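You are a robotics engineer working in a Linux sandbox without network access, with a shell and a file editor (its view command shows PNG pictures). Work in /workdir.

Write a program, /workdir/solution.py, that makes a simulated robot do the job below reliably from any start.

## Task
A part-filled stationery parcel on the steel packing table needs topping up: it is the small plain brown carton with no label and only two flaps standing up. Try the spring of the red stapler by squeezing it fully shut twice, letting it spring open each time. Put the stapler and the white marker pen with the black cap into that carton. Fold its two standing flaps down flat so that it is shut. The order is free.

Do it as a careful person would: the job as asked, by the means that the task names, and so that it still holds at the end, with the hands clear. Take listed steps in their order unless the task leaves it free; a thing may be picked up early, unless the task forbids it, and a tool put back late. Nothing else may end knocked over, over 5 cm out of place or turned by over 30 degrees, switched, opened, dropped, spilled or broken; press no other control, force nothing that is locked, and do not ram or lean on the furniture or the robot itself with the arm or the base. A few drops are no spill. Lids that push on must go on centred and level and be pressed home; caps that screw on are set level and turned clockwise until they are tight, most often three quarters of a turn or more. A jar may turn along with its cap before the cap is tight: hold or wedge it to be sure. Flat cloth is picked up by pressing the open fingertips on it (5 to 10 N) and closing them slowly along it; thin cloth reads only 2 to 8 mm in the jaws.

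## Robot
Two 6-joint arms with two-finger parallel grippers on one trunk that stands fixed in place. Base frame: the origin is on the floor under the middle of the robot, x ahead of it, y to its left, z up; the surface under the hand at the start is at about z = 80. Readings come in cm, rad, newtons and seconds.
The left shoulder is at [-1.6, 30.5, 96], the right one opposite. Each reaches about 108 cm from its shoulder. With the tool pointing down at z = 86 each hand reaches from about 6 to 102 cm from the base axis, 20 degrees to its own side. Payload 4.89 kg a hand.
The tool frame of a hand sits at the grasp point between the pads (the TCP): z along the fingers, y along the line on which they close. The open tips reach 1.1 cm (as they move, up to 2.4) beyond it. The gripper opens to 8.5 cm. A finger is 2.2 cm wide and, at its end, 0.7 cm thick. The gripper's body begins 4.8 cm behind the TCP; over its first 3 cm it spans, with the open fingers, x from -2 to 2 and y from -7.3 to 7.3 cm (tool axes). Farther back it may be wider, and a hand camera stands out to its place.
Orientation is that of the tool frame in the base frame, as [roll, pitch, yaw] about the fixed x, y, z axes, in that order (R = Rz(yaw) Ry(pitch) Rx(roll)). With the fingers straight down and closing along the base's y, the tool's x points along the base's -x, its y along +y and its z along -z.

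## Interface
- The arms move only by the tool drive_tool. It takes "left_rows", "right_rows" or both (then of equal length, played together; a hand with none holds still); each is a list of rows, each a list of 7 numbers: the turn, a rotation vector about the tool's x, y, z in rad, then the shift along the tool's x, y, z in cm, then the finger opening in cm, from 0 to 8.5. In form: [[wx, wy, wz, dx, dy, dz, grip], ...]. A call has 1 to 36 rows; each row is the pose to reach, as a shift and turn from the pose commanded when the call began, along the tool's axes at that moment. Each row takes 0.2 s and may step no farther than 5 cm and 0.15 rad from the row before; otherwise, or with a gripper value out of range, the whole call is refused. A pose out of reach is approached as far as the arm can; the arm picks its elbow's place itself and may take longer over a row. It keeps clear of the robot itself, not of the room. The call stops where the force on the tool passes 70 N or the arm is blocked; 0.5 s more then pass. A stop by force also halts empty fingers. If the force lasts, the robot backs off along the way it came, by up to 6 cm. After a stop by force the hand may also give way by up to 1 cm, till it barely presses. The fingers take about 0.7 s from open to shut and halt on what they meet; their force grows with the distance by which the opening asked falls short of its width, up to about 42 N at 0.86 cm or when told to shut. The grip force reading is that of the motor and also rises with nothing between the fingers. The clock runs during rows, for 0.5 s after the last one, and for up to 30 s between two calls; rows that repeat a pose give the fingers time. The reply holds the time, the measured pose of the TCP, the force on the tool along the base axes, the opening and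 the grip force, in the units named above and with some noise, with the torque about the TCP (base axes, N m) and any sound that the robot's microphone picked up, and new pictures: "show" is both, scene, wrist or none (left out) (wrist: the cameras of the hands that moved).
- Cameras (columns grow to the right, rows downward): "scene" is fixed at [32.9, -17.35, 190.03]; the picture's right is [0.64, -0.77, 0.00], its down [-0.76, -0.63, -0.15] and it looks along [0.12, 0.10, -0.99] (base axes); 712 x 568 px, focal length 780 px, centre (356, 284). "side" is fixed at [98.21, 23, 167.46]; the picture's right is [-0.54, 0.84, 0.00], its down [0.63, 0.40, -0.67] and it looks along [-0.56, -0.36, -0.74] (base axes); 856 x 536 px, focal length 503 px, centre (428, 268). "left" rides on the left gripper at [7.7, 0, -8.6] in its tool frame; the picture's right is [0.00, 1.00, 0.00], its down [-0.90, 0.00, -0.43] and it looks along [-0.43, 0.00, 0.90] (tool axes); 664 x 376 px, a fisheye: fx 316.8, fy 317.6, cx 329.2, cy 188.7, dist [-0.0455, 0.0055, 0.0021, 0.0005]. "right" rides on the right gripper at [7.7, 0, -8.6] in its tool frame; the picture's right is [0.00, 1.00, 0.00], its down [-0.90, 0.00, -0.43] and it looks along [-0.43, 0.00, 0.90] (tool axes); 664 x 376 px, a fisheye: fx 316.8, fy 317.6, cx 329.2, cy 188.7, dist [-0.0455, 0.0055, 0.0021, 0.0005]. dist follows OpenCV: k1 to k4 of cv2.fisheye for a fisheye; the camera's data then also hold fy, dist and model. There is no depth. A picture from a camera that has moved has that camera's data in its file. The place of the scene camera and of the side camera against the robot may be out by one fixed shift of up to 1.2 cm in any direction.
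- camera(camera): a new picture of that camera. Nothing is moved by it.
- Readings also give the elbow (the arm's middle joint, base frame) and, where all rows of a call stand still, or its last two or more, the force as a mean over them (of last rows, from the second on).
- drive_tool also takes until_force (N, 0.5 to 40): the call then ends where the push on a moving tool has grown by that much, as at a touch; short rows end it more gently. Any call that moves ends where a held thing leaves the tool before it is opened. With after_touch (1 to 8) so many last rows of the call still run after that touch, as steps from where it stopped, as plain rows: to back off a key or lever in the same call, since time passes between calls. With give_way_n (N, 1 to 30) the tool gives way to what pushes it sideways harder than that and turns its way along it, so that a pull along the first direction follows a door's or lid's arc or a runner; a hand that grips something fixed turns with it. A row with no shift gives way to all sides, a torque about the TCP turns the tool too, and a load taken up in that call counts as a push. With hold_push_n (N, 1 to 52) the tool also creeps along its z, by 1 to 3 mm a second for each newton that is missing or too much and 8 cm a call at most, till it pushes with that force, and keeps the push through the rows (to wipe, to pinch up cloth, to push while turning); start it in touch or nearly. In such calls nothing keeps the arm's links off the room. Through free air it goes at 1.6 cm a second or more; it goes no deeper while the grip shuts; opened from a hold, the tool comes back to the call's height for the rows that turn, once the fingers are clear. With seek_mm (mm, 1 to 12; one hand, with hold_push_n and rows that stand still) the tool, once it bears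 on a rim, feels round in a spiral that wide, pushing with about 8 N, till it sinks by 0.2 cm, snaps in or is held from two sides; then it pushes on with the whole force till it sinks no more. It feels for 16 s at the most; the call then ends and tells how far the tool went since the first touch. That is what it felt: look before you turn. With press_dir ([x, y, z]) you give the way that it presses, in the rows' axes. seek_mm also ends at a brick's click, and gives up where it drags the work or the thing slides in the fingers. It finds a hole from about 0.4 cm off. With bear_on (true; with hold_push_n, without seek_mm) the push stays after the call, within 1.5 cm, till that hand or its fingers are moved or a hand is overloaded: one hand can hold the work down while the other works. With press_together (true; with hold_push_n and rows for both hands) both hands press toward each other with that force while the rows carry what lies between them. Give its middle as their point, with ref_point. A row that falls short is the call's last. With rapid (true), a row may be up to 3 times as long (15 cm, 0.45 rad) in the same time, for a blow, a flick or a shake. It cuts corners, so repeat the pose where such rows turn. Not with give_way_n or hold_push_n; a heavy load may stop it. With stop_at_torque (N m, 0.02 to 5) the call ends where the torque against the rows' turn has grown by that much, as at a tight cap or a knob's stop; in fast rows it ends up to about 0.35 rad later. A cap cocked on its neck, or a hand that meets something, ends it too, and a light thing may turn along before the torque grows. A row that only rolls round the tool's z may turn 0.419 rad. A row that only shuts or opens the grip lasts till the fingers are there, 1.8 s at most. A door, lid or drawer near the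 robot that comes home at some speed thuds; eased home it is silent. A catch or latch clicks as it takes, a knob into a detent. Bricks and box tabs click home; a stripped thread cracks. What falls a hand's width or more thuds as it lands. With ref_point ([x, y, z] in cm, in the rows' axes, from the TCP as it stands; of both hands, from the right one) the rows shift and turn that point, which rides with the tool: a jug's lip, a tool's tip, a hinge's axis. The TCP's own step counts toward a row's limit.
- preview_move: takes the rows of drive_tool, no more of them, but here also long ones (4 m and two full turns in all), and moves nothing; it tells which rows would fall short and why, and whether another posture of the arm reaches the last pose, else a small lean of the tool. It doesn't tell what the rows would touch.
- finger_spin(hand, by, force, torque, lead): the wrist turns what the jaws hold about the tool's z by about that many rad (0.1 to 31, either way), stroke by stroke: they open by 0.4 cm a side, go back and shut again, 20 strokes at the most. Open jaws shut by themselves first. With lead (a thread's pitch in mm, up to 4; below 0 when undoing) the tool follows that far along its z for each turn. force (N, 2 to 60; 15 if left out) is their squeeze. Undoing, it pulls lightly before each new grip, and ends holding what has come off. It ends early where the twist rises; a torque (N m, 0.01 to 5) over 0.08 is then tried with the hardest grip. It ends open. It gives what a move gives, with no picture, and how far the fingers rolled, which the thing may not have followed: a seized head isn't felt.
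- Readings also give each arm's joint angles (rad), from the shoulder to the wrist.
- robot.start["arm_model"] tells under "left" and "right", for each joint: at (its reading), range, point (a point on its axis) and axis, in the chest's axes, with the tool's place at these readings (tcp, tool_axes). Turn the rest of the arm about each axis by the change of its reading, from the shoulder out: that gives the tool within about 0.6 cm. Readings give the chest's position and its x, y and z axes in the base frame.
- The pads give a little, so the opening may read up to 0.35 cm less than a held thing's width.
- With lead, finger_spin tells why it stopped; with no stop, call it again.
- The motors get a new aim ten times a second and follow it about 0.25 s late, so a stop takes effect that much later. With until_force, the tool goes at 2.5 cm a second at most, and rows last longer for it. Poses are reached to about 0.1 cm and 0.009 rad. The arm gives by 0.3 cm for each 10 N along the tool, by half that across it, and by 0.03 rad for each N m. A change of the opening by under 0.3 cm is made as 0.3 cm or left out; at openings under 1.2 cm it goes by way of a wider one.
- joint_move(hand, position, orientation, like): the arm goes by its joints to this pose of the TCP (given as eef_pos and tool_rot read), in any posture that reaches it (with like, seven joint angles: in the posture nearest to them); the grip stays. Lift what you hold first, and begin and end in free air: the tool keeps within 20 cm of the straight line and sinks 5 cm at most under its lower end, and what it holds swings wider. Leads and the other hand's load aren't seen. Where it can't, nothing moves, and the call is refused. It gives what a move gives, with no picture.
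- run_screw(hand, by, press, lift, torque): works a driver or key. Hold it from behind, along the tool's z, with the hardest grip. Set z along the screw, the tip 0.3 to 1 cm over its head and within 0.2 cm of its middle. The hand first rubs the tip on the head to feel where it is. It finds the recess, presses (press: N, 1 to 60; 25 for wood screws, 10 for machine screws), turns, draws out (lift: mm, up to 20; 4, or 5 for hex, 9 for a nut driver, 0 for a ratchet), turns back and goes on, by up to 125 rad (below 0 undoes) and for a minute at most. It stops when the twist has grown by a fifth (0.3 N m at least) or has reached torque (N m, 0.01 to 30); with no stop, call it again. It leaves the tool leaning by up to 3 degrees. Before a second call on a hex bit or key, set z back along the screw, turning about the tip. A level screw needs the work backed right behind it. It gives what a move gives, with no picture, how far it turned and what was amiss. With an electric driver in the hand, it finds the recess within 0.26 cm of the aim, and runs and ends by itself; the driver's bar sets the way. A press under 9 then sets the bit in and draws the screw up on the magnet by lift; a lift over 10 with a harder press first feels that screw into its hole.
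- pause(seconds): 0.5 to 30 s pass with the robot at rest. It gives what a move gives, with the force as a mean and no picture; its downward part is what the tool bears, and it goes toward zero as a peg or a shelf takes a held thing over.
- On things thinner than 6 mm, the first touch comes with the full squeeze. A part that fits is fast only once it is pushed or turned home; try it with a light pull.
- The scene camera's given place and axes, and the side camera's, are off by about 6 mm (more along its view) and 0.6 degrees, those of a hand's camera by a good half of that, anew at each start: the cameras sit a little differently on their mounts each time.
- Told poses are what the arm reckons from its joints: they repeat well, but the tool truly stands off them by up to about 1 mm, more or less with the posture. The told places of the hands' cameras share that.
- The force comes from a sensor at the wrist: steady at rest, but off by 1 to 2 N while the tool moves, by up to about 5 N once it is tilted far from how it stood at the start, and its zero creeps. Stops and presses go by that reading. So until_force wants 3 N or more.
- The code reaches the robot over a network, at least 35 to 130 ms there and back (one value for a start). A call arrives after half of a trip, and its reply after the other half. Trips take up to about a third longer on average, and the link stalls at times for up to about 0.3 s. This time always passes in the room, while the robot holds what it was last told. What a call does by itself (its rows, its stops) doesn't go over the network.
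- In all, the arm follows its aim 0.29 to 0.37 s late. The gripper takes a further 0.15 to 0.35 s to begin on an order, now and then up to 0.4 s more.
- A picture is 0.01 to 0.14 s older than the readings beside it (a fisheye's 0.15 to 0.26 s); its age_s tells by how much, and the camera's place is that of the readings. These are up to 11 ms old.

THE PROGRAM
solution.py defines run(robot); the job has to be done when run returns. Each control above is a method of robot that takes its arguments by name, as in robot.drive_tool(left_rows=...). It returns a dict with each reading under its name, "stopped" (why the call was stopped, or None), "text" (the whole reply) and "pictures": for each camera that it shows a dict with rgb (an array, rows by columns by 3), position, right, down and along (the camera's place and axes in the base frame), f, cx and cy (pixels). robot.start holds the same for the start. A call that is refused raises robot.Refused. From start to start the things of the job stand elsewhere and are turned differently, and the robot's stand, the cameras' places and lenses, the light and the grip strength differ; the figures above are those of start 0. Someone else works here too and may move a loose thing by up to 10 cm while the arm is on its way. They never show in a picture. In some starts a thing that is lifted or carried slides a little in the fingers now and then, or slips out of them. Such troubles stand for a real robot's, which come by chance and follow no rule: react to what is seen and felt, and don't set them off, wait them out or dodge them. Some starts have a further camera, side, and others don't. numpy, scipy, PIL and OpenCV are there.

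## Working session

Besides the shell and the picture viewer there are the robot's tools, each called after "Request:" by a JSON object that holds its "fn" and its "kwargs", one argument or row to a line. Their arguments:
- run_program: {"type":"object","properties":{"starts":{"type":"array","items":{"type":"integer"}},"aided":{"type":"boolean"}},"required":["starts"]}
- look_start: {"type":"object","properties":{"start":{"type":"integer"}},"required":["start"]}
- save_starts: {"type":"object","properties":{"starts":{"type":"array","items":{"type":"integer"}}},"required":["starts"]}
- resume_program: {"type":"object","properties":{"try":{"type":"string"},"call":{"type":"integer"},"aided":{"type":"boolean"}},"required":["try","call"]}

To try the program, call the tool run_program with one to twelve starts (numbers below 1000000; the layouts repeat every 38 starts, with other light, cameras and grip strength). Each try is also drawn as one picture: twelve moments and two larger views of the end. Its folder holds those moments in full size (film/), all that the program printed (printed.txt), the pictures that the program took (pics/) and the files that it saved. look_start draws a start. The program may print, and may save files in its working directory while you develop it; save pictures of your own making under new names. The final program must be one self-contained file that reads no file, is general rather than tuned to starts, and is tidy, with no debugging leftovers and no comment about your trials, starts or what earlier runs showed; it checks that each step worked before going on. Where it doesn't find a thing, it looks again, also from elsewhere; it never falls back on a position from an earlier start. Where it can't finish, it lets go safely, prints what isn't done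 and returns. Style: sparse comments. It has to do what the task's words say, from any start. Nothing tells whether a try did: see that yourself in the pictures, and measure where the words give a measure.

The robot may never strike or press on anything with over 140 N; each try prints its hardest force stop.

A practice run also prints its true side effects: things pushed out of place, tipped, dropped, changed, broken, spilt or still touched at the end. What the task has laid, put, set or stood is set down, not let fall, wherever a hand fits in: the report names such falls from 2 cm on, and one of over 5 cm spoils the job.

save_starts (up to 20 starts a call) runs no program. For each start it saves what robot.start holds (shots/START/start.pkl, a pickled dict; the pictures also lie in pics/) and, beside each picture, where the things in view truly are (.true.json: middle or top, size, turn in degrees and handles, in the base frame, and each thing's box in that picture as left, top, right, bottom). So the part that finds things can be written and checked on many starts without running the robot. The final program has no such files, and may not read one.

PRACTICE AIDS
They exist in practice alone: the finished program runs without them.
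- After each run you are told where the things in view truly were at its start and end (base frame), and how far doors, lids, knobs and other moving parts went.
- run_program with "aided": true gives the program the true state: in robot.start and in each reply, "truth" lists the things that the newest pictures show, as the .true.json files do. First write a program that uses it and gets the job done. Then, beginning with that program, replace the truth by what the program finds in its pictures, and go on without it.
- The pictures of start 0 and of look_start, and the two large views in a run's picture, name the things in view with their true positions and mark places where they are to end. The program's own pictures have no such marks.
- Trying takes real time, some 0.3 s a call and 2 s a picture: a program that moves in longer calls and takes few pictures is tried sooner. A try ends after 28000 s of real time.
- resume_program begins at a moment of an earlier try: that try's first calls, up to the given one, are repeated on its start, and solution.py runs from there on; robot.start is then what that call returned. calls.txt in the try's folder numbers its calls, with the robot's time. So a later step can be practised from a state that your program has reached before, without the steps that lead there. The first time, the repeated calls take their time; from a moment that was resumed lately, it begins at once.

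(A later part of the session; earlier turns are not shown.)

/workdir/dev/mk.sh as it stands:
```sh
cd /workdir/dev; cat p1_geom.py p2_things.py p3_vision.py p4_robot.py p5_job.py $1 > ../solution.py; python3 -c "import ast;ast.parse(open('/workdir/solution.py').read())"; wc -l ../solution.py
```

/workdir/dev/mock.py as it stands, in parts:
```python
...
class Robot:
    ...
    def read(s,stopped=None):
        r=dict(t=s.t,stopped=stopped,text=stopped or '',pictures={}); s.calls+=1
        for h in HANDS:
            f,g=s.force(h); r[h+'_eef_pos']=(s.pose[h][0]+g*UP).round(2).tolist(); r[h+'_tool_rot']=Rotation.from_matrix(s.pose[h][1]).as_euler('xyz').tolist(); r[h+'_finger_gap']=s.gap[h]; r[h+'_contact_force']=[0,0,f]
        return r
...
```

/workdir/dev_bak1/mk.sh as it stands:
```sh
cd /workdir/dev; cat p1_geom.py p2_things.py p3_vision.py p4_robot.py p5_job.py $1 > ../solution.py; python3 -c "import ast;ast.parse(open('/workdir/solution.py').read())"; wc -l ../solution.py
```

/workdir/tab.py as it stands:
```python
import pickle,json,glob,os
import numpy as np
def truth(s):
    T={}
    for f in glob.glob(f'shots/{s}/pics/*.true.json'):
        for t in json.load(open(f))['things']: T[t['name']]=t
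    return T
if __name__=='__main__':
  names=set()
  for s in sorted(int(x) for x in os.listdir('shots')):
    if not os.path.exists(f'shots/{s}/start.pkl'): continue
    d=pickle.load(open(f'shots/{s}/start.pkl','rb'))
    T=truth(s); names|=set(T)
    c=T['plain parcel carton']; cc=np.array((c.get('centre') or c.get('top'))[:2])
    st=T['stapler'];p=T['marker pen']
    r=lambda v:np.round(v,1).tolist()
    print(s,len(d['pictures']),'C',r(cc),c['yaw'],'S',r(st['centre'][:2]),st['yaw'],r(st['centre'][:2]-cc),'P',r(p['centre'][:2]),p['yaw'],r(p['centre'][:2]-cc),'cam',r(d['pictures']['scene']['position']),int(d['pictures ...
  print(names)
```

```bash
cd /workdir; cat dev/mock.py; ls -dt /tmp/mock* | head -5; cut -c1-170 /tmp/mock7359/out.txt | grep -v "^ *pic\|refit\|fit_carton" | tail -50
```

```text
"""Kinematic mock with stubbed vision: exercises the control flow of solution.py. usage: mock.py start scenario..."""
import sys,os,pickle,runpy; sys.path.insert(0,'/workdir'); sys.path.insert(0,'/workdir/dev')
import numpy as np
from tab import truth
import lib,boxes
s=int(sys.argv[1]); SC=set(sys.argv[2:]); os.chdir('/workdir'); st=lib.start(s); T=truth(s)
src=open('/workdir/solution.py').read(); body,_,tr=src.partition('# DEV tracing')
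G={}; exec(compile(body,'solution.py','exec'),G); globals().update({k:v for k,v in G.items() if not k.startswith('__')})
c0=lib.tcarton(T); W=dict(carton=Carton(*lib.tc(T),c0.flaps)); P={Pen:lying(lib.tpen(T),80.9),Stapler:lying(lib.tstapler(T),80)}
Q=boxes.room(s); OWN=boxes.quads(None,c0.pose[0][:2],spec=(np.degrees(c0.yaw),(19.5,19.5,20),9.7,dict(front=90,back=90,left=0,right=0)))
RS=np.random.default_rng(s+sum(int(k[4:]) for k in SC if k[:4]=='seed'))
def moved(th):
    for _ in range(200):
        a=RS.uniform(0,7); x=row_of(P[th])+[*(RS.uniform(5,10)*np.array([np.cos(a),np.sin(a)])),RS.uniform(-.6,.6)]; p=lying(x,80+th.rest); b=carry(p,th.spheres[:,:3])
        o=[t for t in P if t is not th][0]
        if boxes.qdist(Q+OWN,b).min()>min(7,boxes.qdist(Q+OWN,carry(P[th],th.spheres[:,:3])).min()) and norm(b[:,None]-carry(P[o],o.spheres[:,:3])).min()>6 and b[:,0].min()>32: return p
    return P[th]
class Refused(Exception): pass
def once(k):
    if k in SC: SC.discard(k); print('EVENT',k); return True
class Robot:
    Refused=Refused
    def __init__(s):
        s.start=st; s.pose={h:lib.rpose(st,h) for h in HANDS}; s.gap=dict.fromkeys(HANDS,8.5); s.held=dict.fromkeys(HANDS); s.t=0; s.presses=0; s.down=False; s.calls=0; s.pics=0; s.minroom=9; s.other=(99,); s.arms={h:Arm(st,h) for h in HANDS}
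    def force(s,h):
        p=compose(invert(P[Stapler]),s.pose[h])[0]
        if s.gap[h]>0.5 or abs(p[0]-4.2)>2 or abs(p[1])>1.5: return 0,0
        f=max(0,8.3-p[2])*3.5+max(0,6.77-p[2])*27
        if (f>6)!=s.down: s.down=f>6; s.presses+=s.down
        return f,f*0.03
    def read(s,stopped=None):
        r=dict(t=s.t,stopped=stopped,text=stopped or '',pictures={}); s.calls+=1
        for h in HANDS:
            f,g=s.force(h); r[h+'_eef_pos']=(s.pose[h][0]+g*UP).round(2).tolist(); r[h+'_tool_rot']=Rotation.from_matrix(s.pose[h][1]).as_euler('xyz').tolist(); r[h+'_finger_gap']=s.gap[h]; r[h+'_contact_force']=[0,0,f]
        return r
    def pause(s,seconds): s.t+=seconds; return s.read()
    def drop(s,h):
        th=s.held[h][0]; s.held[h]=None; x=row_of(P[th]); inside=W['carton'].holds(vec(x[0],x[1],85)); P[th]=lying(x,80+th.rest+5.6*inside)
    def drive_tool(s,left_rows=None,right_rows=None,until_force=None):
        h='left' if left_rows else 'right'; rows=np.array(left_rows or right_rows); assert 1<=len(rows)<=36; base=last=s.pose[h]; s.t+=.5
        for row in rows:
            p=compose(base,(row[3:6],Rotation.from_rotvec(row[:3]).as_matrix())); s.t+=.2
            assert norm(p[0]-last[0])<=5 and angle_between(p[1],last[1])<=.15 and 0<=row[6]<=8.5,row
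            pts,rad,spare=s.arms[h].spheres(p,hand_spheres(s.gap[h]))
            if spare<-1: print('UNREACHABLE',h,p[0],spare); return s.read('blocked')
            d=boxes.qdist(Q,pts)-rad
            if d.min()<s.other[0]: s.other=(round(float(d.min()),1),h,int(d.argmin())-len(d),p[0].round().tolist(),pts[d.argmin()].round().tolist(),round(s.t))
            if s.gap[h]>0.5 and W['carton'].flaps.max()<1: s.minroom=min(s.minroom,(W['carton'].distance(pts)-rad).min())
            if s.held[h] and W['carton'].holds(p[0]) and p[0][2]<last[0][2] and p[0][2]<95 and ('block' in SC or once('block1')): return s.read('force')
            prev=last; s.pose[h]=last=p
            for th in P:
                d=norm(P[th][0]-p[0])
                if d<12 and once('move'+th.name): P[th]=lying(row_of(P[th])+[4,6,1],80+th.rest)
                if d<12 and once('wall'+th.name): P[th]=lying(np.r_[carry(W['carton'].pose,vec(2,Carton.HALF+1+th.capsule[2],0)[None])[0,:2],W['carton'].yaw],80+th.rest)
                if s.gap[h]==0 and p[0][2]<84 and d<6 and not s.held[h]: P[th]=(P[th][0]+(p[0]-prev[0])*[3,3,0],P[th][1])
                if d<15 and once('rnd'+th.name): P[th]=moved(th)
                if d<4 and once('late'+th.name): P[th]=lying(row_of(P[th])+[4,6,1],80+th.rest)
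                if d<12 and once('far'+th.name): P[th]=lying(row_of(P[th])+[-3,25,1],80+th.rest)
            if s.held[h]:
                th,ins=s.held[h]; P[th]=compose(p,ins); a=norm(P[th][0][:2]-W['carton'].pose[0][:2]); z=P[th][0][2]
                if a<16 and once('carton'): W['carton']=Carton(*(row_of(W['carton'].pose)+[3,-4,.2]),W['carton'].flaps)
                if row[6]>s.gap[h]: s.drop(h); s.gap[h]=row[6]
                elif (z>83 and once('slip'+th.name)) or (z>96 and a>16 and once('fall'+th.name)) or (a<5 and z<98 and once('in'+th.name)):
                    s.drop(h); s.gap[h]=0; return s.read('held thing left the tool')
            else:
                old,s.gap[h]=s.gap[h],row[6]
                for th in P:
                    q=compose(invert(P[th]),p)[0]; w=np.mean(th.widths)
                    if old>w>row[6] and abs(q[0])<6 and abs(q[1])<1.5 and q[2]<6: s.held[h]=(th,compose(invert(p),P[th])); s.gap[h]=w
                q=W['carton'].local(p[0])
                if s.gap[h]==0 and q[2]<22.5 and 1<abs(q[0])<7 and abs(q[1])<7 and not once('flap'): W['carton'].flaps[int(q[0]>0)]=np.pi/2
        return s.read()
    def camera(s,camera):
        p=dict(st['pictures'][camera]); s.pics+=1
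        if camera in HANDS:
            p['rgb']=np.full((376,664,3),128,np.uint8); q,R=s.pose[camera]; p['position']=q+R@[7.7,0,-8.6]
            for k,v in(('right',(0,1,0)),('down',(-.9,0,-.43)),('along',(-.43,0,.9))): p[k]=R@v
            v=View(p,np.zeros((0,3)),np.zeros(0)); m=boxes.render(v,Q+OWN,(376,664))>0; p['rgb'][m]=(200,150,100)
            if 'glare' in SC: p['rgb'][boxes.render(v,[q for i,q in enumerate(Q) if i%9 in(1,3,5,7)],(376,664))>0]=(255,255,240)
        else: p['rgb']=p['rgb']*0+255 if s.t>0 else p['rgb']
        r=s.read(); r['pictures']={camera:p}; return r
def true(th): return row_of(W['carton'].pose if th is Carton else P[th])
def vis(v,th):
    if th in FALLEN: return False
    x=true(th); return np.isfinite(v.look(v.light,vec(x[0],x[1],82))) and not (v.fisheye is None and 'blind' in SC) and 'gone'+th.name not in SC and (th is Carton or not W['carton'].holds(P[th][0]))
N=lambda k:RNG.normal(size=3)*[k,k,.01]
G['spot']=lambda v,th:[true(th)+N(.3 if v.fisheye is not None else 1)+[0,0,np.pi*(th is Stapler and 'wrongway' in SC)]] if vis(v,th) else []
def refit_(v,th,g):
    x=true(th)+N(.1); x[2]=g[2]+lib.wrap(x[2]-g[2],np.pi); fl=abs(lib.wrap(x[2]-true(th)[2]))>1
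    return (x,0.9+0.02*(fl==('wrongway' in SC and th is Stapler))) if vis(v,th) and norm(x[:2]-g[:2])<2.5 and abs(x[2]-g[2])<.3 else (g,.1)
G['refit']=refit_
G['fit_carton']=lambda v,g,*a:(true(Carton)+N(.1),.9,.5)
G['fit_roll']=lambda v,g:(true(Carton)[:2]+N(.1)[:2],.7)
G['fit_flaps']=lambda *a:list(W['carton'].flaps)
G['packed']=lambda v,th,c:(P[th],.6) if W['carton'].holds(P[th][0]) and 'hidden' not in SC else (None,0)
G['lid_opening']=lambda v,c:0.2 if W['carton'].flaps.min()>1.5 else 8
if 'dump' in SC:
    def wrapm(n):
        f=getattr(Job,n)
        def g(self,*a):
            r=f(self,*a); pickle.dump(dict(free=self.clutter.free,card=self.clutter.card,field=self.clutter.field),open(f'/tmp/cl_{s}_{n}.pkl','wb')); return r
        setattr(Job,n,g)
    for n in ('fold','plan_press'): wrapm(n)
if tr: exec(compile(tr,'trace.py','exec'),G)
os.makedirs('/tmp/mock%d'%os.getpid(),exist_ok=True); os.chdir('/tmp/mock%d'%os.getpid()); r=Robot(); G['run'](r)
print(s,sys.argv[2:],'presses',r.presses,'in',[bool(W['carton'].holds(P[t][0])) for t in P],'flaps',W['carton'].flaps.round(1),'t %.0f calls %d pics %d room %.1f'%(r.t,r.calls,r.pics,r.minroom),'held' if any(r.held.values()) else '','OTHER',r.other,os.getcwd())
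/tmp/mock7359
/tmp/mock7345
/tmp/mock6281
/tmp/mock6226
/tmp/mock6234
> find carton t=0
 > confirm carton [ 51.81 -22.5    0.06] t=7
  merge right () ([ 50.65 -21.78   0.07] [ 50.75 -21.83   0.08]) = [ 50.7  -21.81   0.07]
  fit_flaps (([ 50.65 -21.78   0.07]) ([ 50.75 -21.83   0.07])) -0.27 0.70 = (0.03 0.06)
 < confirm True
< find True
> find marker t=18
 > confirm marker [51.46 -5.3   0.15] t=18
  merge right () ([50.05 -4.81  0.14] [50.05 -4.61  0.16]) = [50.05 -4.71  0.15]
 < confirm True
< find True
> find stapler t=29
 > confirm stapler [43.06 10.72 -2.82] t=29
  merge left () ([42.02 11.23 -2.83] [41.97 11.03 -2.83]) = [42.   11.13 -2.83]
 < confirm True
< find True
> pack marker t=45
 plan_grasp marker = (left ([1.88 0.46 2.06]) ([1.88 0.   2.11]) [-2.53  0.23 -0.93 -0.57])
 > close_in left marker ([1.88 0.46 2.06]) 4.40 t=45
  still_there left marker = True
  still_there left marker = True
 < close_in True
 > pick_up left marker ([1.88 0.46 2.06]) ([1.88 0.   2.11]) t=55
 < pick_up True
 > put_back left t=62
 < put_back ([49.73 -3.08 81.  ])
 LAID
 > find marker t=97
 < find False
> withdraw  t=129
< withdraw None
END carton [ 50.7  -21.81   0.07] [-0.15 -0.17] {'left': array([-0.02, -0.09, -0.04]), 'right': array([-0.05,  0.03,  0.01])} cpu 11
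```

```bash
cd /workdir; sh dev/mk.sh "trace.py wall.py"; python3 -c "import ast;ast.parse(open('solution.py').read())"
```

```text
1371 ../solution.py
```

Request:
{"fn": "run_program", "kwargs": {
  "starts": [13,1,27],
  "aided": true
}}

```text
start 13: the program ran to its end; ended at 658 s after 200 calls; force stops 0; side effects: none; picture: runs/019_start13/film.png
truly, at the start (base frame, cm): stapler arm middle [42.1, 11.3, 84.1], turned to -0.0 degrees (shut 0.0, open 9.0); stapler middle [42.0, 11.3, 81.6], turned 19.0 degrees; plain parcel carton top [50.7, -21.9, 80.6], turned -86.0 degrees; marker pen middle [50.2, -4.8, 80.9], turned 9.0 degrees; plain parcel carton front flap middle [41.2, -22.6, 104.8], turned to 1.7 degrees (shut 90.0, open -10.0); plain parcel carton back flap middle [60.0, -21.2, 104.8], turned to 3.4 degrees (shut 90.0, open -10.0); long parcel carton left flap middle [48.2, -60.4, 104.9], turned to 1.4 degrees (shut 90.0, open -10.0); plain parcel carton right flap middle [51.4, -30.4, 95.6], turned to 168.0 degrees (shut 90.0, open -10.0); long parcel carton front flap middle [37.8, -70.0, 104.7], turned to -10.0 degrees (shut 90.0, open -10.0); long parcel carton back flap middle [59.7, -68.2, 104.8], turned to -7.0 degrees (shut 90.0, open -10.0); plain parcel carton left flap middle [50.0, -13.4, 95.6], turned to 168.0 degrees (shut 90.0, open -10.0); long parcel carton right flap middle [49.6, -77.9, 104.9], turned to 0.0 degrees (shut 90.0, open -10.0)
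truly, at the end (base frame, cm): stapler arm middle [49.5, -22.2, 89.7], turned to -0.0 degrees (shut 0.0, open 9.0); stapler middle [49.4, -22.3, 87.2], turned 47.0 degrees; plain parcel carton top [51.0, -22.7, 80.6], turned -87.0 degrees; marker pen middle [53.3, -24.3, 86.6], turned 43.0 degrees; plain parcel carton front flap middle [46.2, -23.0, 99.9], turned to 90.1 degrees (shut 90.0, open -10.0); plain parcel carton back flap middle [55.7, -22.4, 99.9], turned to 90.0 degrees (shut 90.0, open -10.0); long parcel carton front flap middle [37.8, -70.0, 104.7], turned to -10.0 degrees (shut 90.0, open -10.0); long parcel carton left flap middle [48.2, -60.4, 104.9], turned to 1.4 degrees (shut 90.0, open -10.0); long parcel carton right flap middle [49.6, -77.9, 104.9], turned to 0.0 degrees (shut 90.0, open -10.0); long parcel carton back flap middle [59.7, -68.2, 104.8], turned to -7.0 degrees (shut 90.0, open -10.0); long parcel carton middle [48.9, -69.1, 90.1], turned -85.0 degrees
truly, parts that move: stapler arm turns from 0 (shut) to 9 (open) degrees: -0 at the start, -0 to 9 on the way, -0 at the end; plain parcel carton front flap turns from 90 (shut) to -10 (open) degrees: 1.7 at the start, 1.7 to 90.1 on the way, 90.1 at the end; plain parcel carton back flap turns from 90 (shut) to -10 (open) degrees: 3.4 at the start, 3.4 to 90.1 on the way, 90 at the end; long parcel carton left flap turns from 90 (shut) to -10 (open) degrees: 1.4 at the start, 1.4 to 1.4 on the way, 1.4 at the end; plain parcel carton right flap turns from 90 (shut) to -10 (open) degrees: 168 at the start, 168 to 168.1 on the way, 168.1 at the end; long parcel carton front flap turns from 90 (shut) to -10 (open) degrees: -10 at the start, -10 to -10 on the way, -10 at the end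; long parcel carton back flap turns from 90 (shut) to -10 (open) degrees: -7 at the start, -7 to -7 on the way, -7 at the end; plain parcel carton left flap turns from 90 (shut) to -10 (open) degrees: 168 at the start, 168 to 168.1 on the way, 168.1 at the end
Done.

start 1: the program ran to its end; ended at 816 s after 252 calls; force stops 0; side effects: none; picture: runs/019_start1/film.png
truly, at the start (base frame, cm): stapler arm middle [53.5, 20.4, 84.1], turned to -0.0 degrees (shut 0.0, open 9.0); stapler middle [53.5, 20.6, 81.6], turned -86.0 degrees; plain parcel carton top [50.7, -21.1, 80.6], turned -86.0 degrees; marker pen middle [67.8, -3.2, 80.9], turned 79.0 degrees; plain parcel carton front flap middle [41.2, -21.8, 104.8], turned to 1.7 degrees (shut 90.0, open -10.0); plain parcel carton back flap middle [60.0, -20.4, 104.8], turned to 3.4 degrees (shut 90.0, open -10.0); plain parcel carton right flap middle [51.4, -29.6, 95.6], turned to 168.0 degrees (shut 90.0, open -10.0); plain parcel carton left flap middle [50.0, -12.6, 95.6], turned to 168.0 degrees (shut 90.0, open -10.0); long parcel carton left flap middle [48.2, -59.6, 104.9], turned to 1.4 degrees (shut 90.0, open -10.0); plain parcel carton middle [50.7, -21.1, 90.1], turned -86.0 degrees; brown tape roll middle [50.7, -21.1, 83.1], turned -90.0 degrees; long parcel carton back flap middle [59.7, -67.4, 104.8], turned to -7.0 degrees (shut 90.0, open -10.0)
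truly, at the end (base frame, cm): stapler arm middle [37.8, -11.4, 84.1], turned to -0.0 degrees (shut 0.0, open 9.0); stapler middle [37.7, -11.5, 81.6], turned 50.0 degrees; plain parcel carton top [50.7, -21.2, 80.6], turned -85.0 degrees; marker pen middle [52.6, -23.0, 86.4], turned 45.0 degrees; plain parcel carton front flap middle [41.2, -21.9, 104.8], turned to 1.7 degrees (shut 90.0, open -10.0); plain parcel carton back flap middle [60.0, -20.4, 104.8], turned to 3.4 degrees (shut 90.0, open -10.0); long parcel carton front flap middle [37.8, -69.2, 104.7], turned to -10.0 degrees (shut 90.0, open -10.0); long parcel carton left flap middle [48.2, -59.6, 104.9], turned to 1.4 degrees (shut 90.0, open -10.0); long parcel carton right flap middle [49.6, -77.1, 104.9], turned to 0.0 degrees (shut 90.0, open -10.0); long parcel carton back flap middle [59.7, -67.4, 104.8], turned to -7.0 degrees (shut 90.0, open -10.0); long parcel carton middle [48.9, -68.3, 90.1], turned -85.0 degrees
truly, parts that move: stapler arm turns from 0 (shut) to 9 (open) degrees: -0 at the start, -0 to 9 on the way, -0 at the end; plain parcel carton front flap turns from 90 (shut) to -10 (open) degrees: 1.7 at the start, 1.7 to 1.7 on the way, 1.7 at the end; plain parcel carton back flap turns from 90 (shut) to -10 (open) degrees: 3.4 at the start, 3.4 to 3.4 on the way, 3.4 at the end; plain parcel carton right flap turns from 90 (shut) to -10 (open) degrees: 168 at the start, 168 to 168 on the way, 168 at the end; plain parcel carton left flap turns from 90 (shut) to -10 (open) degrees: 168 at the start, 168 to 168 on the way, 168 at the end; long parcel carton left flap turns from 90 (shut) to -10 (open) degrees: 1.4 at the start, 1.4 to 1.4 on the way, 1.4 at the end; long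 parcel carton back flap turns from 90 (shut) to -10 (open) degrees: -7 at the start, -7 to -7 on the way, -7 at the end; long parcel carton front flap turns from 90 (shut) to -10 (open) degrees: -10 at the start, -10 to -10 on the way, -10 at the end
Trouble: the stapler could not be put in
Not done: pack the stapler, fold the flaps shut

start 27: the program ran to its end; ended at 624 s after 196 calls; force stops 0; side effects: none; picture: runs/019_start27/film.png
truly, at the start (base frame, cm): stapler arm middle [35.0, 10.1, 84.1], turned to -0.0 degrees (shut 0.0, open 9.0); stapler middle [35.1, 10.1, 81.6], turned 156.0 degrees; plain parcel carton top [53.7, -12.9, 80.6], turned -86.0 degrees; marker pen middle [53.3, 29.0, 80.9], turned -40.0 degrees; plain parcel carton front flap middle [44.2, -13.6, 104.8], turned to 1.7 degrees (shut 90.0, open -10.0); plain parcel carton back flap middle [63.0, -12.2, 104.8], turned to 3.4 degrees (shut 90.0, open -10.0); plain parcel carton right flap middle [54.4, -21.4, 95.6], turned to 168.0 degrees (shut 90.0, open -10.0); long parcel carton left flap middle [51.2, -51.4, 104.9], turned to 1.4 degrees (shut 90.0, open -10.0); plain parcel carton left flap middle [53.0, -4.4, 95.6], turned to 168.0 degrees (shut 90.0, open -10.0); plain parcel carton middle [53.7, -12.9, 90.1], turned -86.0 degrees; brown tape roll middle [53.7, -12.9, 83.1], turned -90.0 degrees; long parcel carton back flap middle [62.7, -59.2, 104.8], turned to -7.0 degrees (shut 90.0, open -10.0); rice cracker case front flap middle [78.0, 4.4, 106.8], turned to 97.2 degrees (shut 90.0, open -10.0); long parcel carton front flap middle [40.8, -61.0, 104.7], turned to -10.0 degrees (shut 90.0, open -10.0); rice cracker case right flap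 middle [90.4, -7.2, 114.2], turned to 26.9 degrees (shut 90.0, open -10.0)
truly, at the end (base frame, cm): stapler arm middle [56.1, -12.3, 89.7], turned to -0.0 degrees (shut 0.0, open 9.0); stapler middle [56.0, -12.4, 87.2], turned 59.0 degrees; marker pen middle [51.4, -11.5, 86.6], turned 45.0 degrees; plain parcel carton front flap middle [49.0, -13.3, 99.9], turned to 90.1 degrees (shut 90.0, open -10.0); plain parcel carton back flap middle [58.4, -12.5, 99.9], turned to 90.0 degrees (shut 90.0, open -10.0); long parcel carton front flap middle [40.8, -61.0, 104.7], turned to -10.0 degrees (shut 90.0, open -10.0); long parcel carton left flap middle [51.2, -51.4, 104.9], turned to 1.4 degrees (shut 90.0, open -10.0); long parcel carton right flap middle [52.6, -68.9, 104.9], turned to 0.0 degrees (shut 90.0, open -10.0); long parcel carton back flap middle [62.7, -59.2, 104.8], turned to -7.0 degrees (shut 90.0, open -10.0); long parcel carton middle [51.9, -60.1, 90.1], turned -85.0 degrees; custard puff case front flap middle [75.2, -63.7, 109.4], turned to 99.0 degrees (shut 90.0, open -10.0)
truly, parts that move: stapler arm turns from 0 (shut) to 9 (open) degrees: -0 at the start, -0 to 9 on the way, -0 at the end; plain parcel carton front flap turns from 90 (shut) to -10 (open) degrees: 1.7 at the start, 1.7 to 90.1 on the way, 90.1 at the end; plain parcel carton back flap turns from 90 (shut) to -10 (open) degrees: 3.4 at the start, 3.4 to 90.1 on the way, 90 at the end; plain parcel carton right flap turns from 90 (shut) to -10 (open) degrees: 168 at the start, 168 to 168.1 on the way, 168.1 at the end; long parcel carton left flap turns from 90 (shut) to -10 (open) degrees: 1.4 at the start, 1.4 to 1.4 on the way, 1.4 at the end; plain parcel carton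 left flap turns from 90 (shut) to -10 (open) degrees: 168 at the start, 168 to 168.1 on the way, 168.1 at the end; long parcel carton back flap turns from 90 (shut) to -10 (open) degrees: -7 at the start, -7 to -7 on the way, -7 at the end; rice cracker case front flap turns from 90 (shut) to -10 (open) degrees: 97.2 at the start, 97.2 to 97.2 on the way, 97.2 at the end
Done.
```

```bash
cd /workdir; for s in 1 13; do echo "=== $s"; cut -c1-150 runs/019_start$s/out.txt | grep -v "^ *pic\|^ *< \|refit\|push\|touch_cover\|press_shut\|fit_carton\|merge" | grep -A70 LAID | head -130; done
```

```text
=== 1
 LAID
 > find marker t=129
  # truth marker pen [67.8, -3.2, 80.9] 79.0 -> [52.6, -1.9, 80.8] -175.0 36
  > confirm marker [51.02 -3.57 -3.07] t=135
 plan_grasp marker = (left ([ 0.06 -0.01  1.81]) ([0.06 0.   1.81]) [ 0.69 -0.32  0.05  0.52])
 > close_in left marker ([ 0.06 -0.01  1.81]) 4.40 t=148
  still_there left marker = True
  still_there left marker = True
 > pick_up left marker ([ 0.06 -0.01  1.81]) ([0.06 0.   1.81]) t=176
 > stow left [ 0.69 -0.32  0.05  0.52] t=184
  plan_berth left [ 0.69 -0.32  0.05  0.52] = (([ 48.46 -19.69  86.5 ]) 1.26)
  ! t=192 left [49.88, -3.23, 109.38] [0.3, 1.3, -0.3] 0.0 ['heard: thud', 'stopped in row 8 (left hand): the held thing left the tool; the commanded 
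  travel left ([ 48.76 -19.9  105.27]) = False
  > lost left t=192
   > trace marker ([ 49.71  -3.1  107.58]) t=192
    > find_inside marker t=192
     # truth marker pen [52.6, -1.9, 80.8] -175.0 -> [36.9, -3.5, 80.8] 47.0 162
     packed marker = (([ 46.57 -22.96  86.5 ]) 0.43)
     packed marker = (([ 46.41 -19.71  86.5 ]) 0.21)
    > find marker t=211
     > confirm marker [35.17 -5.14  0.84] t=216
 plan_grasp marker = (left ([-0.17  0.    1.89]) ([-0.17  0.    1.89]) [ 0.68  0.76 -0.56 -0.53])
 > close_in left marker ([-0.17  0.    1.89]) 4.40 t=229
  still_there left marker = True
  still_there left marker = True
 > pick_up left marker ([-0.17  0.    1.89]) ([-0.17  0.    1.89]) t=257
 > stow left [ 0.68  0.76 -0.56 -0.53] t=265
  plan_berth left [ 0.68  0.76 -0.56 -0.53] = (([ 53.16 -22.46  86.5 ]) 1.27)
  # truth marker pen [36.9, -3.5, 80.8] 47.0 -> [52.6, -23.0, 103.1] 44.0 152
  carton_still_there  = True
  > let_go_inside left ([ 53.16 -22.46  86.5 ]) t=281
   # truth marker pen [52.6, -23.0, 103.1] 44.0 -> [52.5, -22.9, 86.4] 44.0 145
   packed marker = (([ 53.32 -22.21  86.5 ]) 0.65)
> try_spring  t=290
 plan_press  = (left ([4.2 0.  7.8]))
 > close_in left stapler ([4.2 0.  7.8]) 8.50 t=290
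  still_there left stapler = True
  still_there left stapler = True
 ! t=314 left [53.14, 25.33, 86.77] [-1.5, 4.4, 6.9] 0.0 ['heard: thud']
 ! t=328 left [53.11, 25.31, 86.74] [-1.0, 3.4, 6.9] 0.0 ['heard: thud']
> pack stapler t=343
 plan_grasp stapler = (left ([0.09 0.   4.78]) ([0.09 0.   4.78]) [ 0.8  -1.41  0.73 -0.1 ])
 > close_in left stapler ([0.09 0.   4.78]) 6.20 t=343
  still_there left stapler = True
  still_there left stapler = True
 > pick_up left stapler ([0.09 0.   4.78]) ([0.09 0.   4.78]) t=353
 > put_back left t=361
 LAID
 > find stapler t=401
  # truth stapler [53.5, 20.5, 81.6] -86.0 -> [46.3, -7.3, 81.6] 30.0 0
  > confirm stapler [44.73 -8.79 -2.62] t=406
 plan_grasp stapler = (left ([1.67 0.   5.  ]) ([1.67 0.   5.  ]) [ 0.8  -0.14  0.34  0.85])
 > shove_clear stapler t=423
 > find stapler t=460
  # truth stapler [46.3, -7.3, 81.6] 30.0 -> [37.7, -11.5, 81.6] 50.0 0
  > confirm stapler [ 35.93 -12.83  -2.32] t=466
 plan_grasp stapler = (right ([-0.44  0.    4.72]) ([-0.44  0.    4.72]) [ 0.86 -1.5   0.19  0.35])
 > shove_clear stapler t=479
  travel left ([ 32.01 -20.22  94.21]) = False
 > find stapler t=494
  > confirm stapler [ 35.93 -12.86  -2.32] t=494
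 plan_grasp stapler = (right ([-0.47  0.    4.72]) ([-0.47  0.    4.72]) [-0.51 -1.22 -0.01  0.14])
 > shove_clear stapler t=510
  travel left ([ 31.98 -20.22  94.21]) = False
 > find stapler t=524
  > confirm stapler [ 35.92 -12.85  -2.32] t=524
 plan_grasp stapler = (right ([-0.48  0.    4.72]) ([-0.48  0.    4.72]) [-0.2   0.58 -0.74 -0.05])
 > shove_clear stapler t=541
  travel left ([ 31.97 -20.22  94.21]) = False
 > find stapler t=554
  > confirm stapler [ 35.92 -12.86  -2.32] t=554
 plan_grasp stapler = (right ([-0.47  0.    4.72]) ([-0.47  0.    4.72]) [-0.3   0.86  0.6   0.13])
 > shove_clear stapler t=569
  travel left ([ 31.98 -20.23  94.21]) = False
 > find stapler t=583
  > confirm stapler [ 35.93 -12.86  -2.32] t=583
 plan_grasp stapler = (right ([-0.47  0.    4.72]) ([-0.47  0.    4.72]) [-0.57 -1.33 -0.08  0.52])
 > shove_clear stapler t=597
  travel left ([ 31.99 -20.23  94.21]) = False
 > find stapler t=610
  > confirm stapler [ 35.93 -12.86  -2.32] t=610
 plan_grasp stapler = (right ([-0.44  0.    4.72]) ([-0.44  0.    4.72]) [-0.77  0.07  0.66 -0.13])
 > shove_clear stapler t=625
  travel left ([ 31.99 -20.17  94.21]) = False
 > find stapler t=639
  > confirm stapler [ 35.95 -12.88  -2.32] t=639
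 plan_grasp stapler = (right ([-0.47  0.    4.72]) ([-0.47  0.    4.72]) [-0.1   0.84  0.44  0.85])
 > shove_clear stapler t=655
  travel left ([ 31.98 -20.19  94.21]) = False
 > find stapler t=666
  > confirm stapler [ 35.94 -12.86  -2.32] t=666
 plan_grasp stapler = (right ([-0.46  0.    4.72]) ([-0.46  0.    4.72]) [-0.96 -0.77  0.21 -0.5 ])
 > shove_clear stapler t=681
  travel left ([ 31.99 -20.17  94.21]) = False
 > find stapler t=695
  > confirm stapler [ 35.91 -12.85  -2.32] t=695
 plan_grasp stapler = (right ([-0.45  0.    4.72]) ([-0.45  0.    4.72]) [-0.58 -1.5   0.17  0.95])
 > shove_clear stapler t=711
  travel left ([ 32.   -20.24  94.21]) = False
 > find stapler t=726
  > confirm stapler [ 35.94 -12.86  -2.32] t=726
 plan_grasp stapler = (right ([-0.46  0.    4.72]) ([-0.46  0.    4.72]) [ 1.09 -0.15  1.    0.53])
 > shove_clear stapler t=740
  travel left ([ 32.   -20.2   94.21]) = False
 > find stapler t=755
  > confirm stapler [ 35.93 -12.84  -2.32] t=755
 plan_grasp stapler = (right ([-0.47  0.    4.72]) ([-0.47  0.    4.72]) [-0.61 -1.29 -0.35  0.52])
 > shove_clear stapler t=772
  travel left ([ 31.98 -20.24  94.21]) = False
 > find stapler t=786
  > confirm stapler [ 35.94 -12.87  -2.32] t=786
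 plan_grasp stapler = (right ([-0.45  0.    4.72]) ([-0.45  0.    4.72]) [ 0.41 -0.22 -0.1  -0.25])
 > shove_clear stapler t=802
  travel left ([ 32.   -20.2   94.21]) = False
> withdraw  t=816
END carton [ 50.63 -21.04   0.08] [ 0.03 -0.  ] {'left': array([0.29, 0.72, 0.34]), 'right': array([0.06, 0.02, 0.01])} cpu 203
=== 13
 LAID
 > find marker t=171
  # truth marker pen [45.2, -0.7, 81.0] 13.0 -> [49.8, -3.2, 81.0] -177.0 54
  > confirm marker [47.41 -2.53 -3.05] t=177
 plan_grasp marker = (left ([-0.08 -0.08  1.96]) ([-0.08  0.    1.96]) [ 0.54  0.13 -0.47 -0.58])
 > close_in left marker ([-0.08 -0.08  1.96]) 4.40 t=194
  still_there left marker = True
  still_there left marker = True
 > pick_up left marker ([-0.08 -0.08  1.96]) ([-0.08  0.    1.96]) t=222
 > stow left [ 0.54  0.13 -0.47 -0.58] t=231
  plan_berth left [ 0.54  0.13 -0.47 -0.58] = (([ 53.12 -23.38  86.5 ]) 1.26)
  # truth marker pen [49.8, -3.2, 81.0] -177.0 -> [53.1, -23.5, 103.6] 44.0 71
  carton_still_there  = True
  > let_go_inside left ([ 53.12 -23.38  86.5 ]) t=254
   # truth marker pen [53.1, -23.5, 103.6] 44.0 -> [53.1, -23.5, 86.6] 44.0 72
   packed marker = (([ 52.84 -23.52  86.5 ]) 0.65)
> try_spring  t=264
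 plan_press  = (left ([4.2 0.  7.8]))
 > close_in left stapler ([4.2 0.  7.8]) 8.50 t=264
  still_there left stapler = True
  still_there left stapler = True
 ! t=295 left [38.12, 9.52, 86.84] [-5.0, -0.7, 11.9] 0.0 ['heard: thud']
 ! t=308 left [38.21, 9.5, 86.87] [-4.6, -0.5, 11.0] 0.0 ['heard: thud']
> pack stapler t=323
 plan_grasp stapler = (left ([1.33 0.   4.96]) ([1.33 0.   4.96]) [-2.53  0.64 -0.77  0.99])
 > close_in left stapler ([1.33 0.   4.96]) 6.20 t=323
  still_there left stapler = True
  still_there left stapler = True
 > pick_up left stapler ([1.33 0.   4.96]) ([1.33 0.   4.96]) t=334
 > put_back left t=343
 LAID
 > find stapler t=376
  # truth stapler [42.1, 11.3, 81.6] 19.0 -> [50.3, -7.9, 81.6] 29.0 0
  > confirm stapler [48.02 -6.83 -2.65] t=381
 plan_grasp stapler = (left ([0.19 0.   4.8 ]) ([0.19 0.   4.8 ]) [-2.23 -0.44 -0.09 -0.36])
 > shove_clear stapler t=395
  ! t=431 left [45.26, -9.79, 83.26] [1.0, 0.4, 1.5] 0.0 ['stopped in row 15 (left hand): the force on the tool changed by as much as was asked; the '
 > find stapler t=434
  # truth stapler [50.3, -7.9, 81.6] 29.0 -> [53.8, -8.0, 81.6] 27.0 0
  > confirm stapler [51.74 -7.1  -2.65] t=442
 plan_grasp stapler = (left ([1.31 0.   4.96]) ([1.31 0.   4.96]) [ 1.9   0.19 -0.67 -0.82])
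 > shove_clear stapler t=461
  ! t=494 left [55.52, -8.89, 83.16] [0.8, 1.6, 1.8] 0.0 ['stopped in row 23 (left hand): the force on the tool changed by as much as was asked; the '
 > find stapler t=497
  # truth stapler [53.8, -8.0, 81.6] 27.0 -> [63.3, -7.9, 81.6] 27.0 0
  # truth marker pen [53.2, -23.8, 86.6] 45.0 -> [53.3, -24.2, 86.6] 43.0 72
  > confirm stapler [61.02 -6.77 -2.7 ] t=505
 plan_grasp stapler = (left ([-0.59  0.    4.73]) ([-0.59  0.    4.73]) [-2.45  1.36 -0.49 -0.12])
 > close_in left stapler ([-0.59  0.    4.73]) 6.20 t=520
  # truth brown tape roll [50.8, -22.2, 83.1] -90.0 -> [50.9, -22.6, 83.1] -91.0 0
  still_there left stapler = True
  still_there left stapler = True
 > pick_up left stapler ([-0.59  0.    4.73]) ([-0.59  0.    4.73]) t=555
 > stow left [-2.45  1.36 -0.49 -0.12] t=564
  plan_berth left [-2.45  1.36 -0.49 -0.12] = (([ 49.25 -22.44  85.6 ]) 0.65)
  # truth stapler [63.3, -7.9, 81.6] 27.0 -> [49.3, -22.2, 104.0] 45.0 4
  carton_still_there  = True
  > let_go_inside left ([ 49.25 -22.44  85.6 ]) t=581
   # truth stapler [49.3, -22.2, 104.0] 45.0 -> [49.4, -22.3, 87.2] 47.0 0
   packed stapler = (([ 49.5 -22.6  85.6]) 0.95)
> shut_carton  t=590
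 > fold 1 t=590
  ! t=617 right [54.73, -21.65, 102.36] [0.4, -0.4, 1.3] 0.0 ['heard: thud', 'stopped in row 13 (right hand): the force on the tool changed by as much
  straight right [ 54.71 -21.65 101.9 ] = False
 > fold -1 t=620
  ! t=635 right [47.08, -22.27, 102.38] [0.6, -0.4, 1.2] 0.0 ['heard: thud', 'stopped in row 13 (right hand): the force on the tool changed by as much
  straight right [ 47.06 -22.24 101.9 ] = False
 lid_opening  = 0.25
 lid_opening  = 0.25
> withdraw  t=650
END carton [ 50.89 -21.95   0.08] [ 0.02 -0.03] {'left': array([ 0.59, -0.12, -0.06]), 'right': array([ 0.23, -0.01, -0.01])} cpu 91
```

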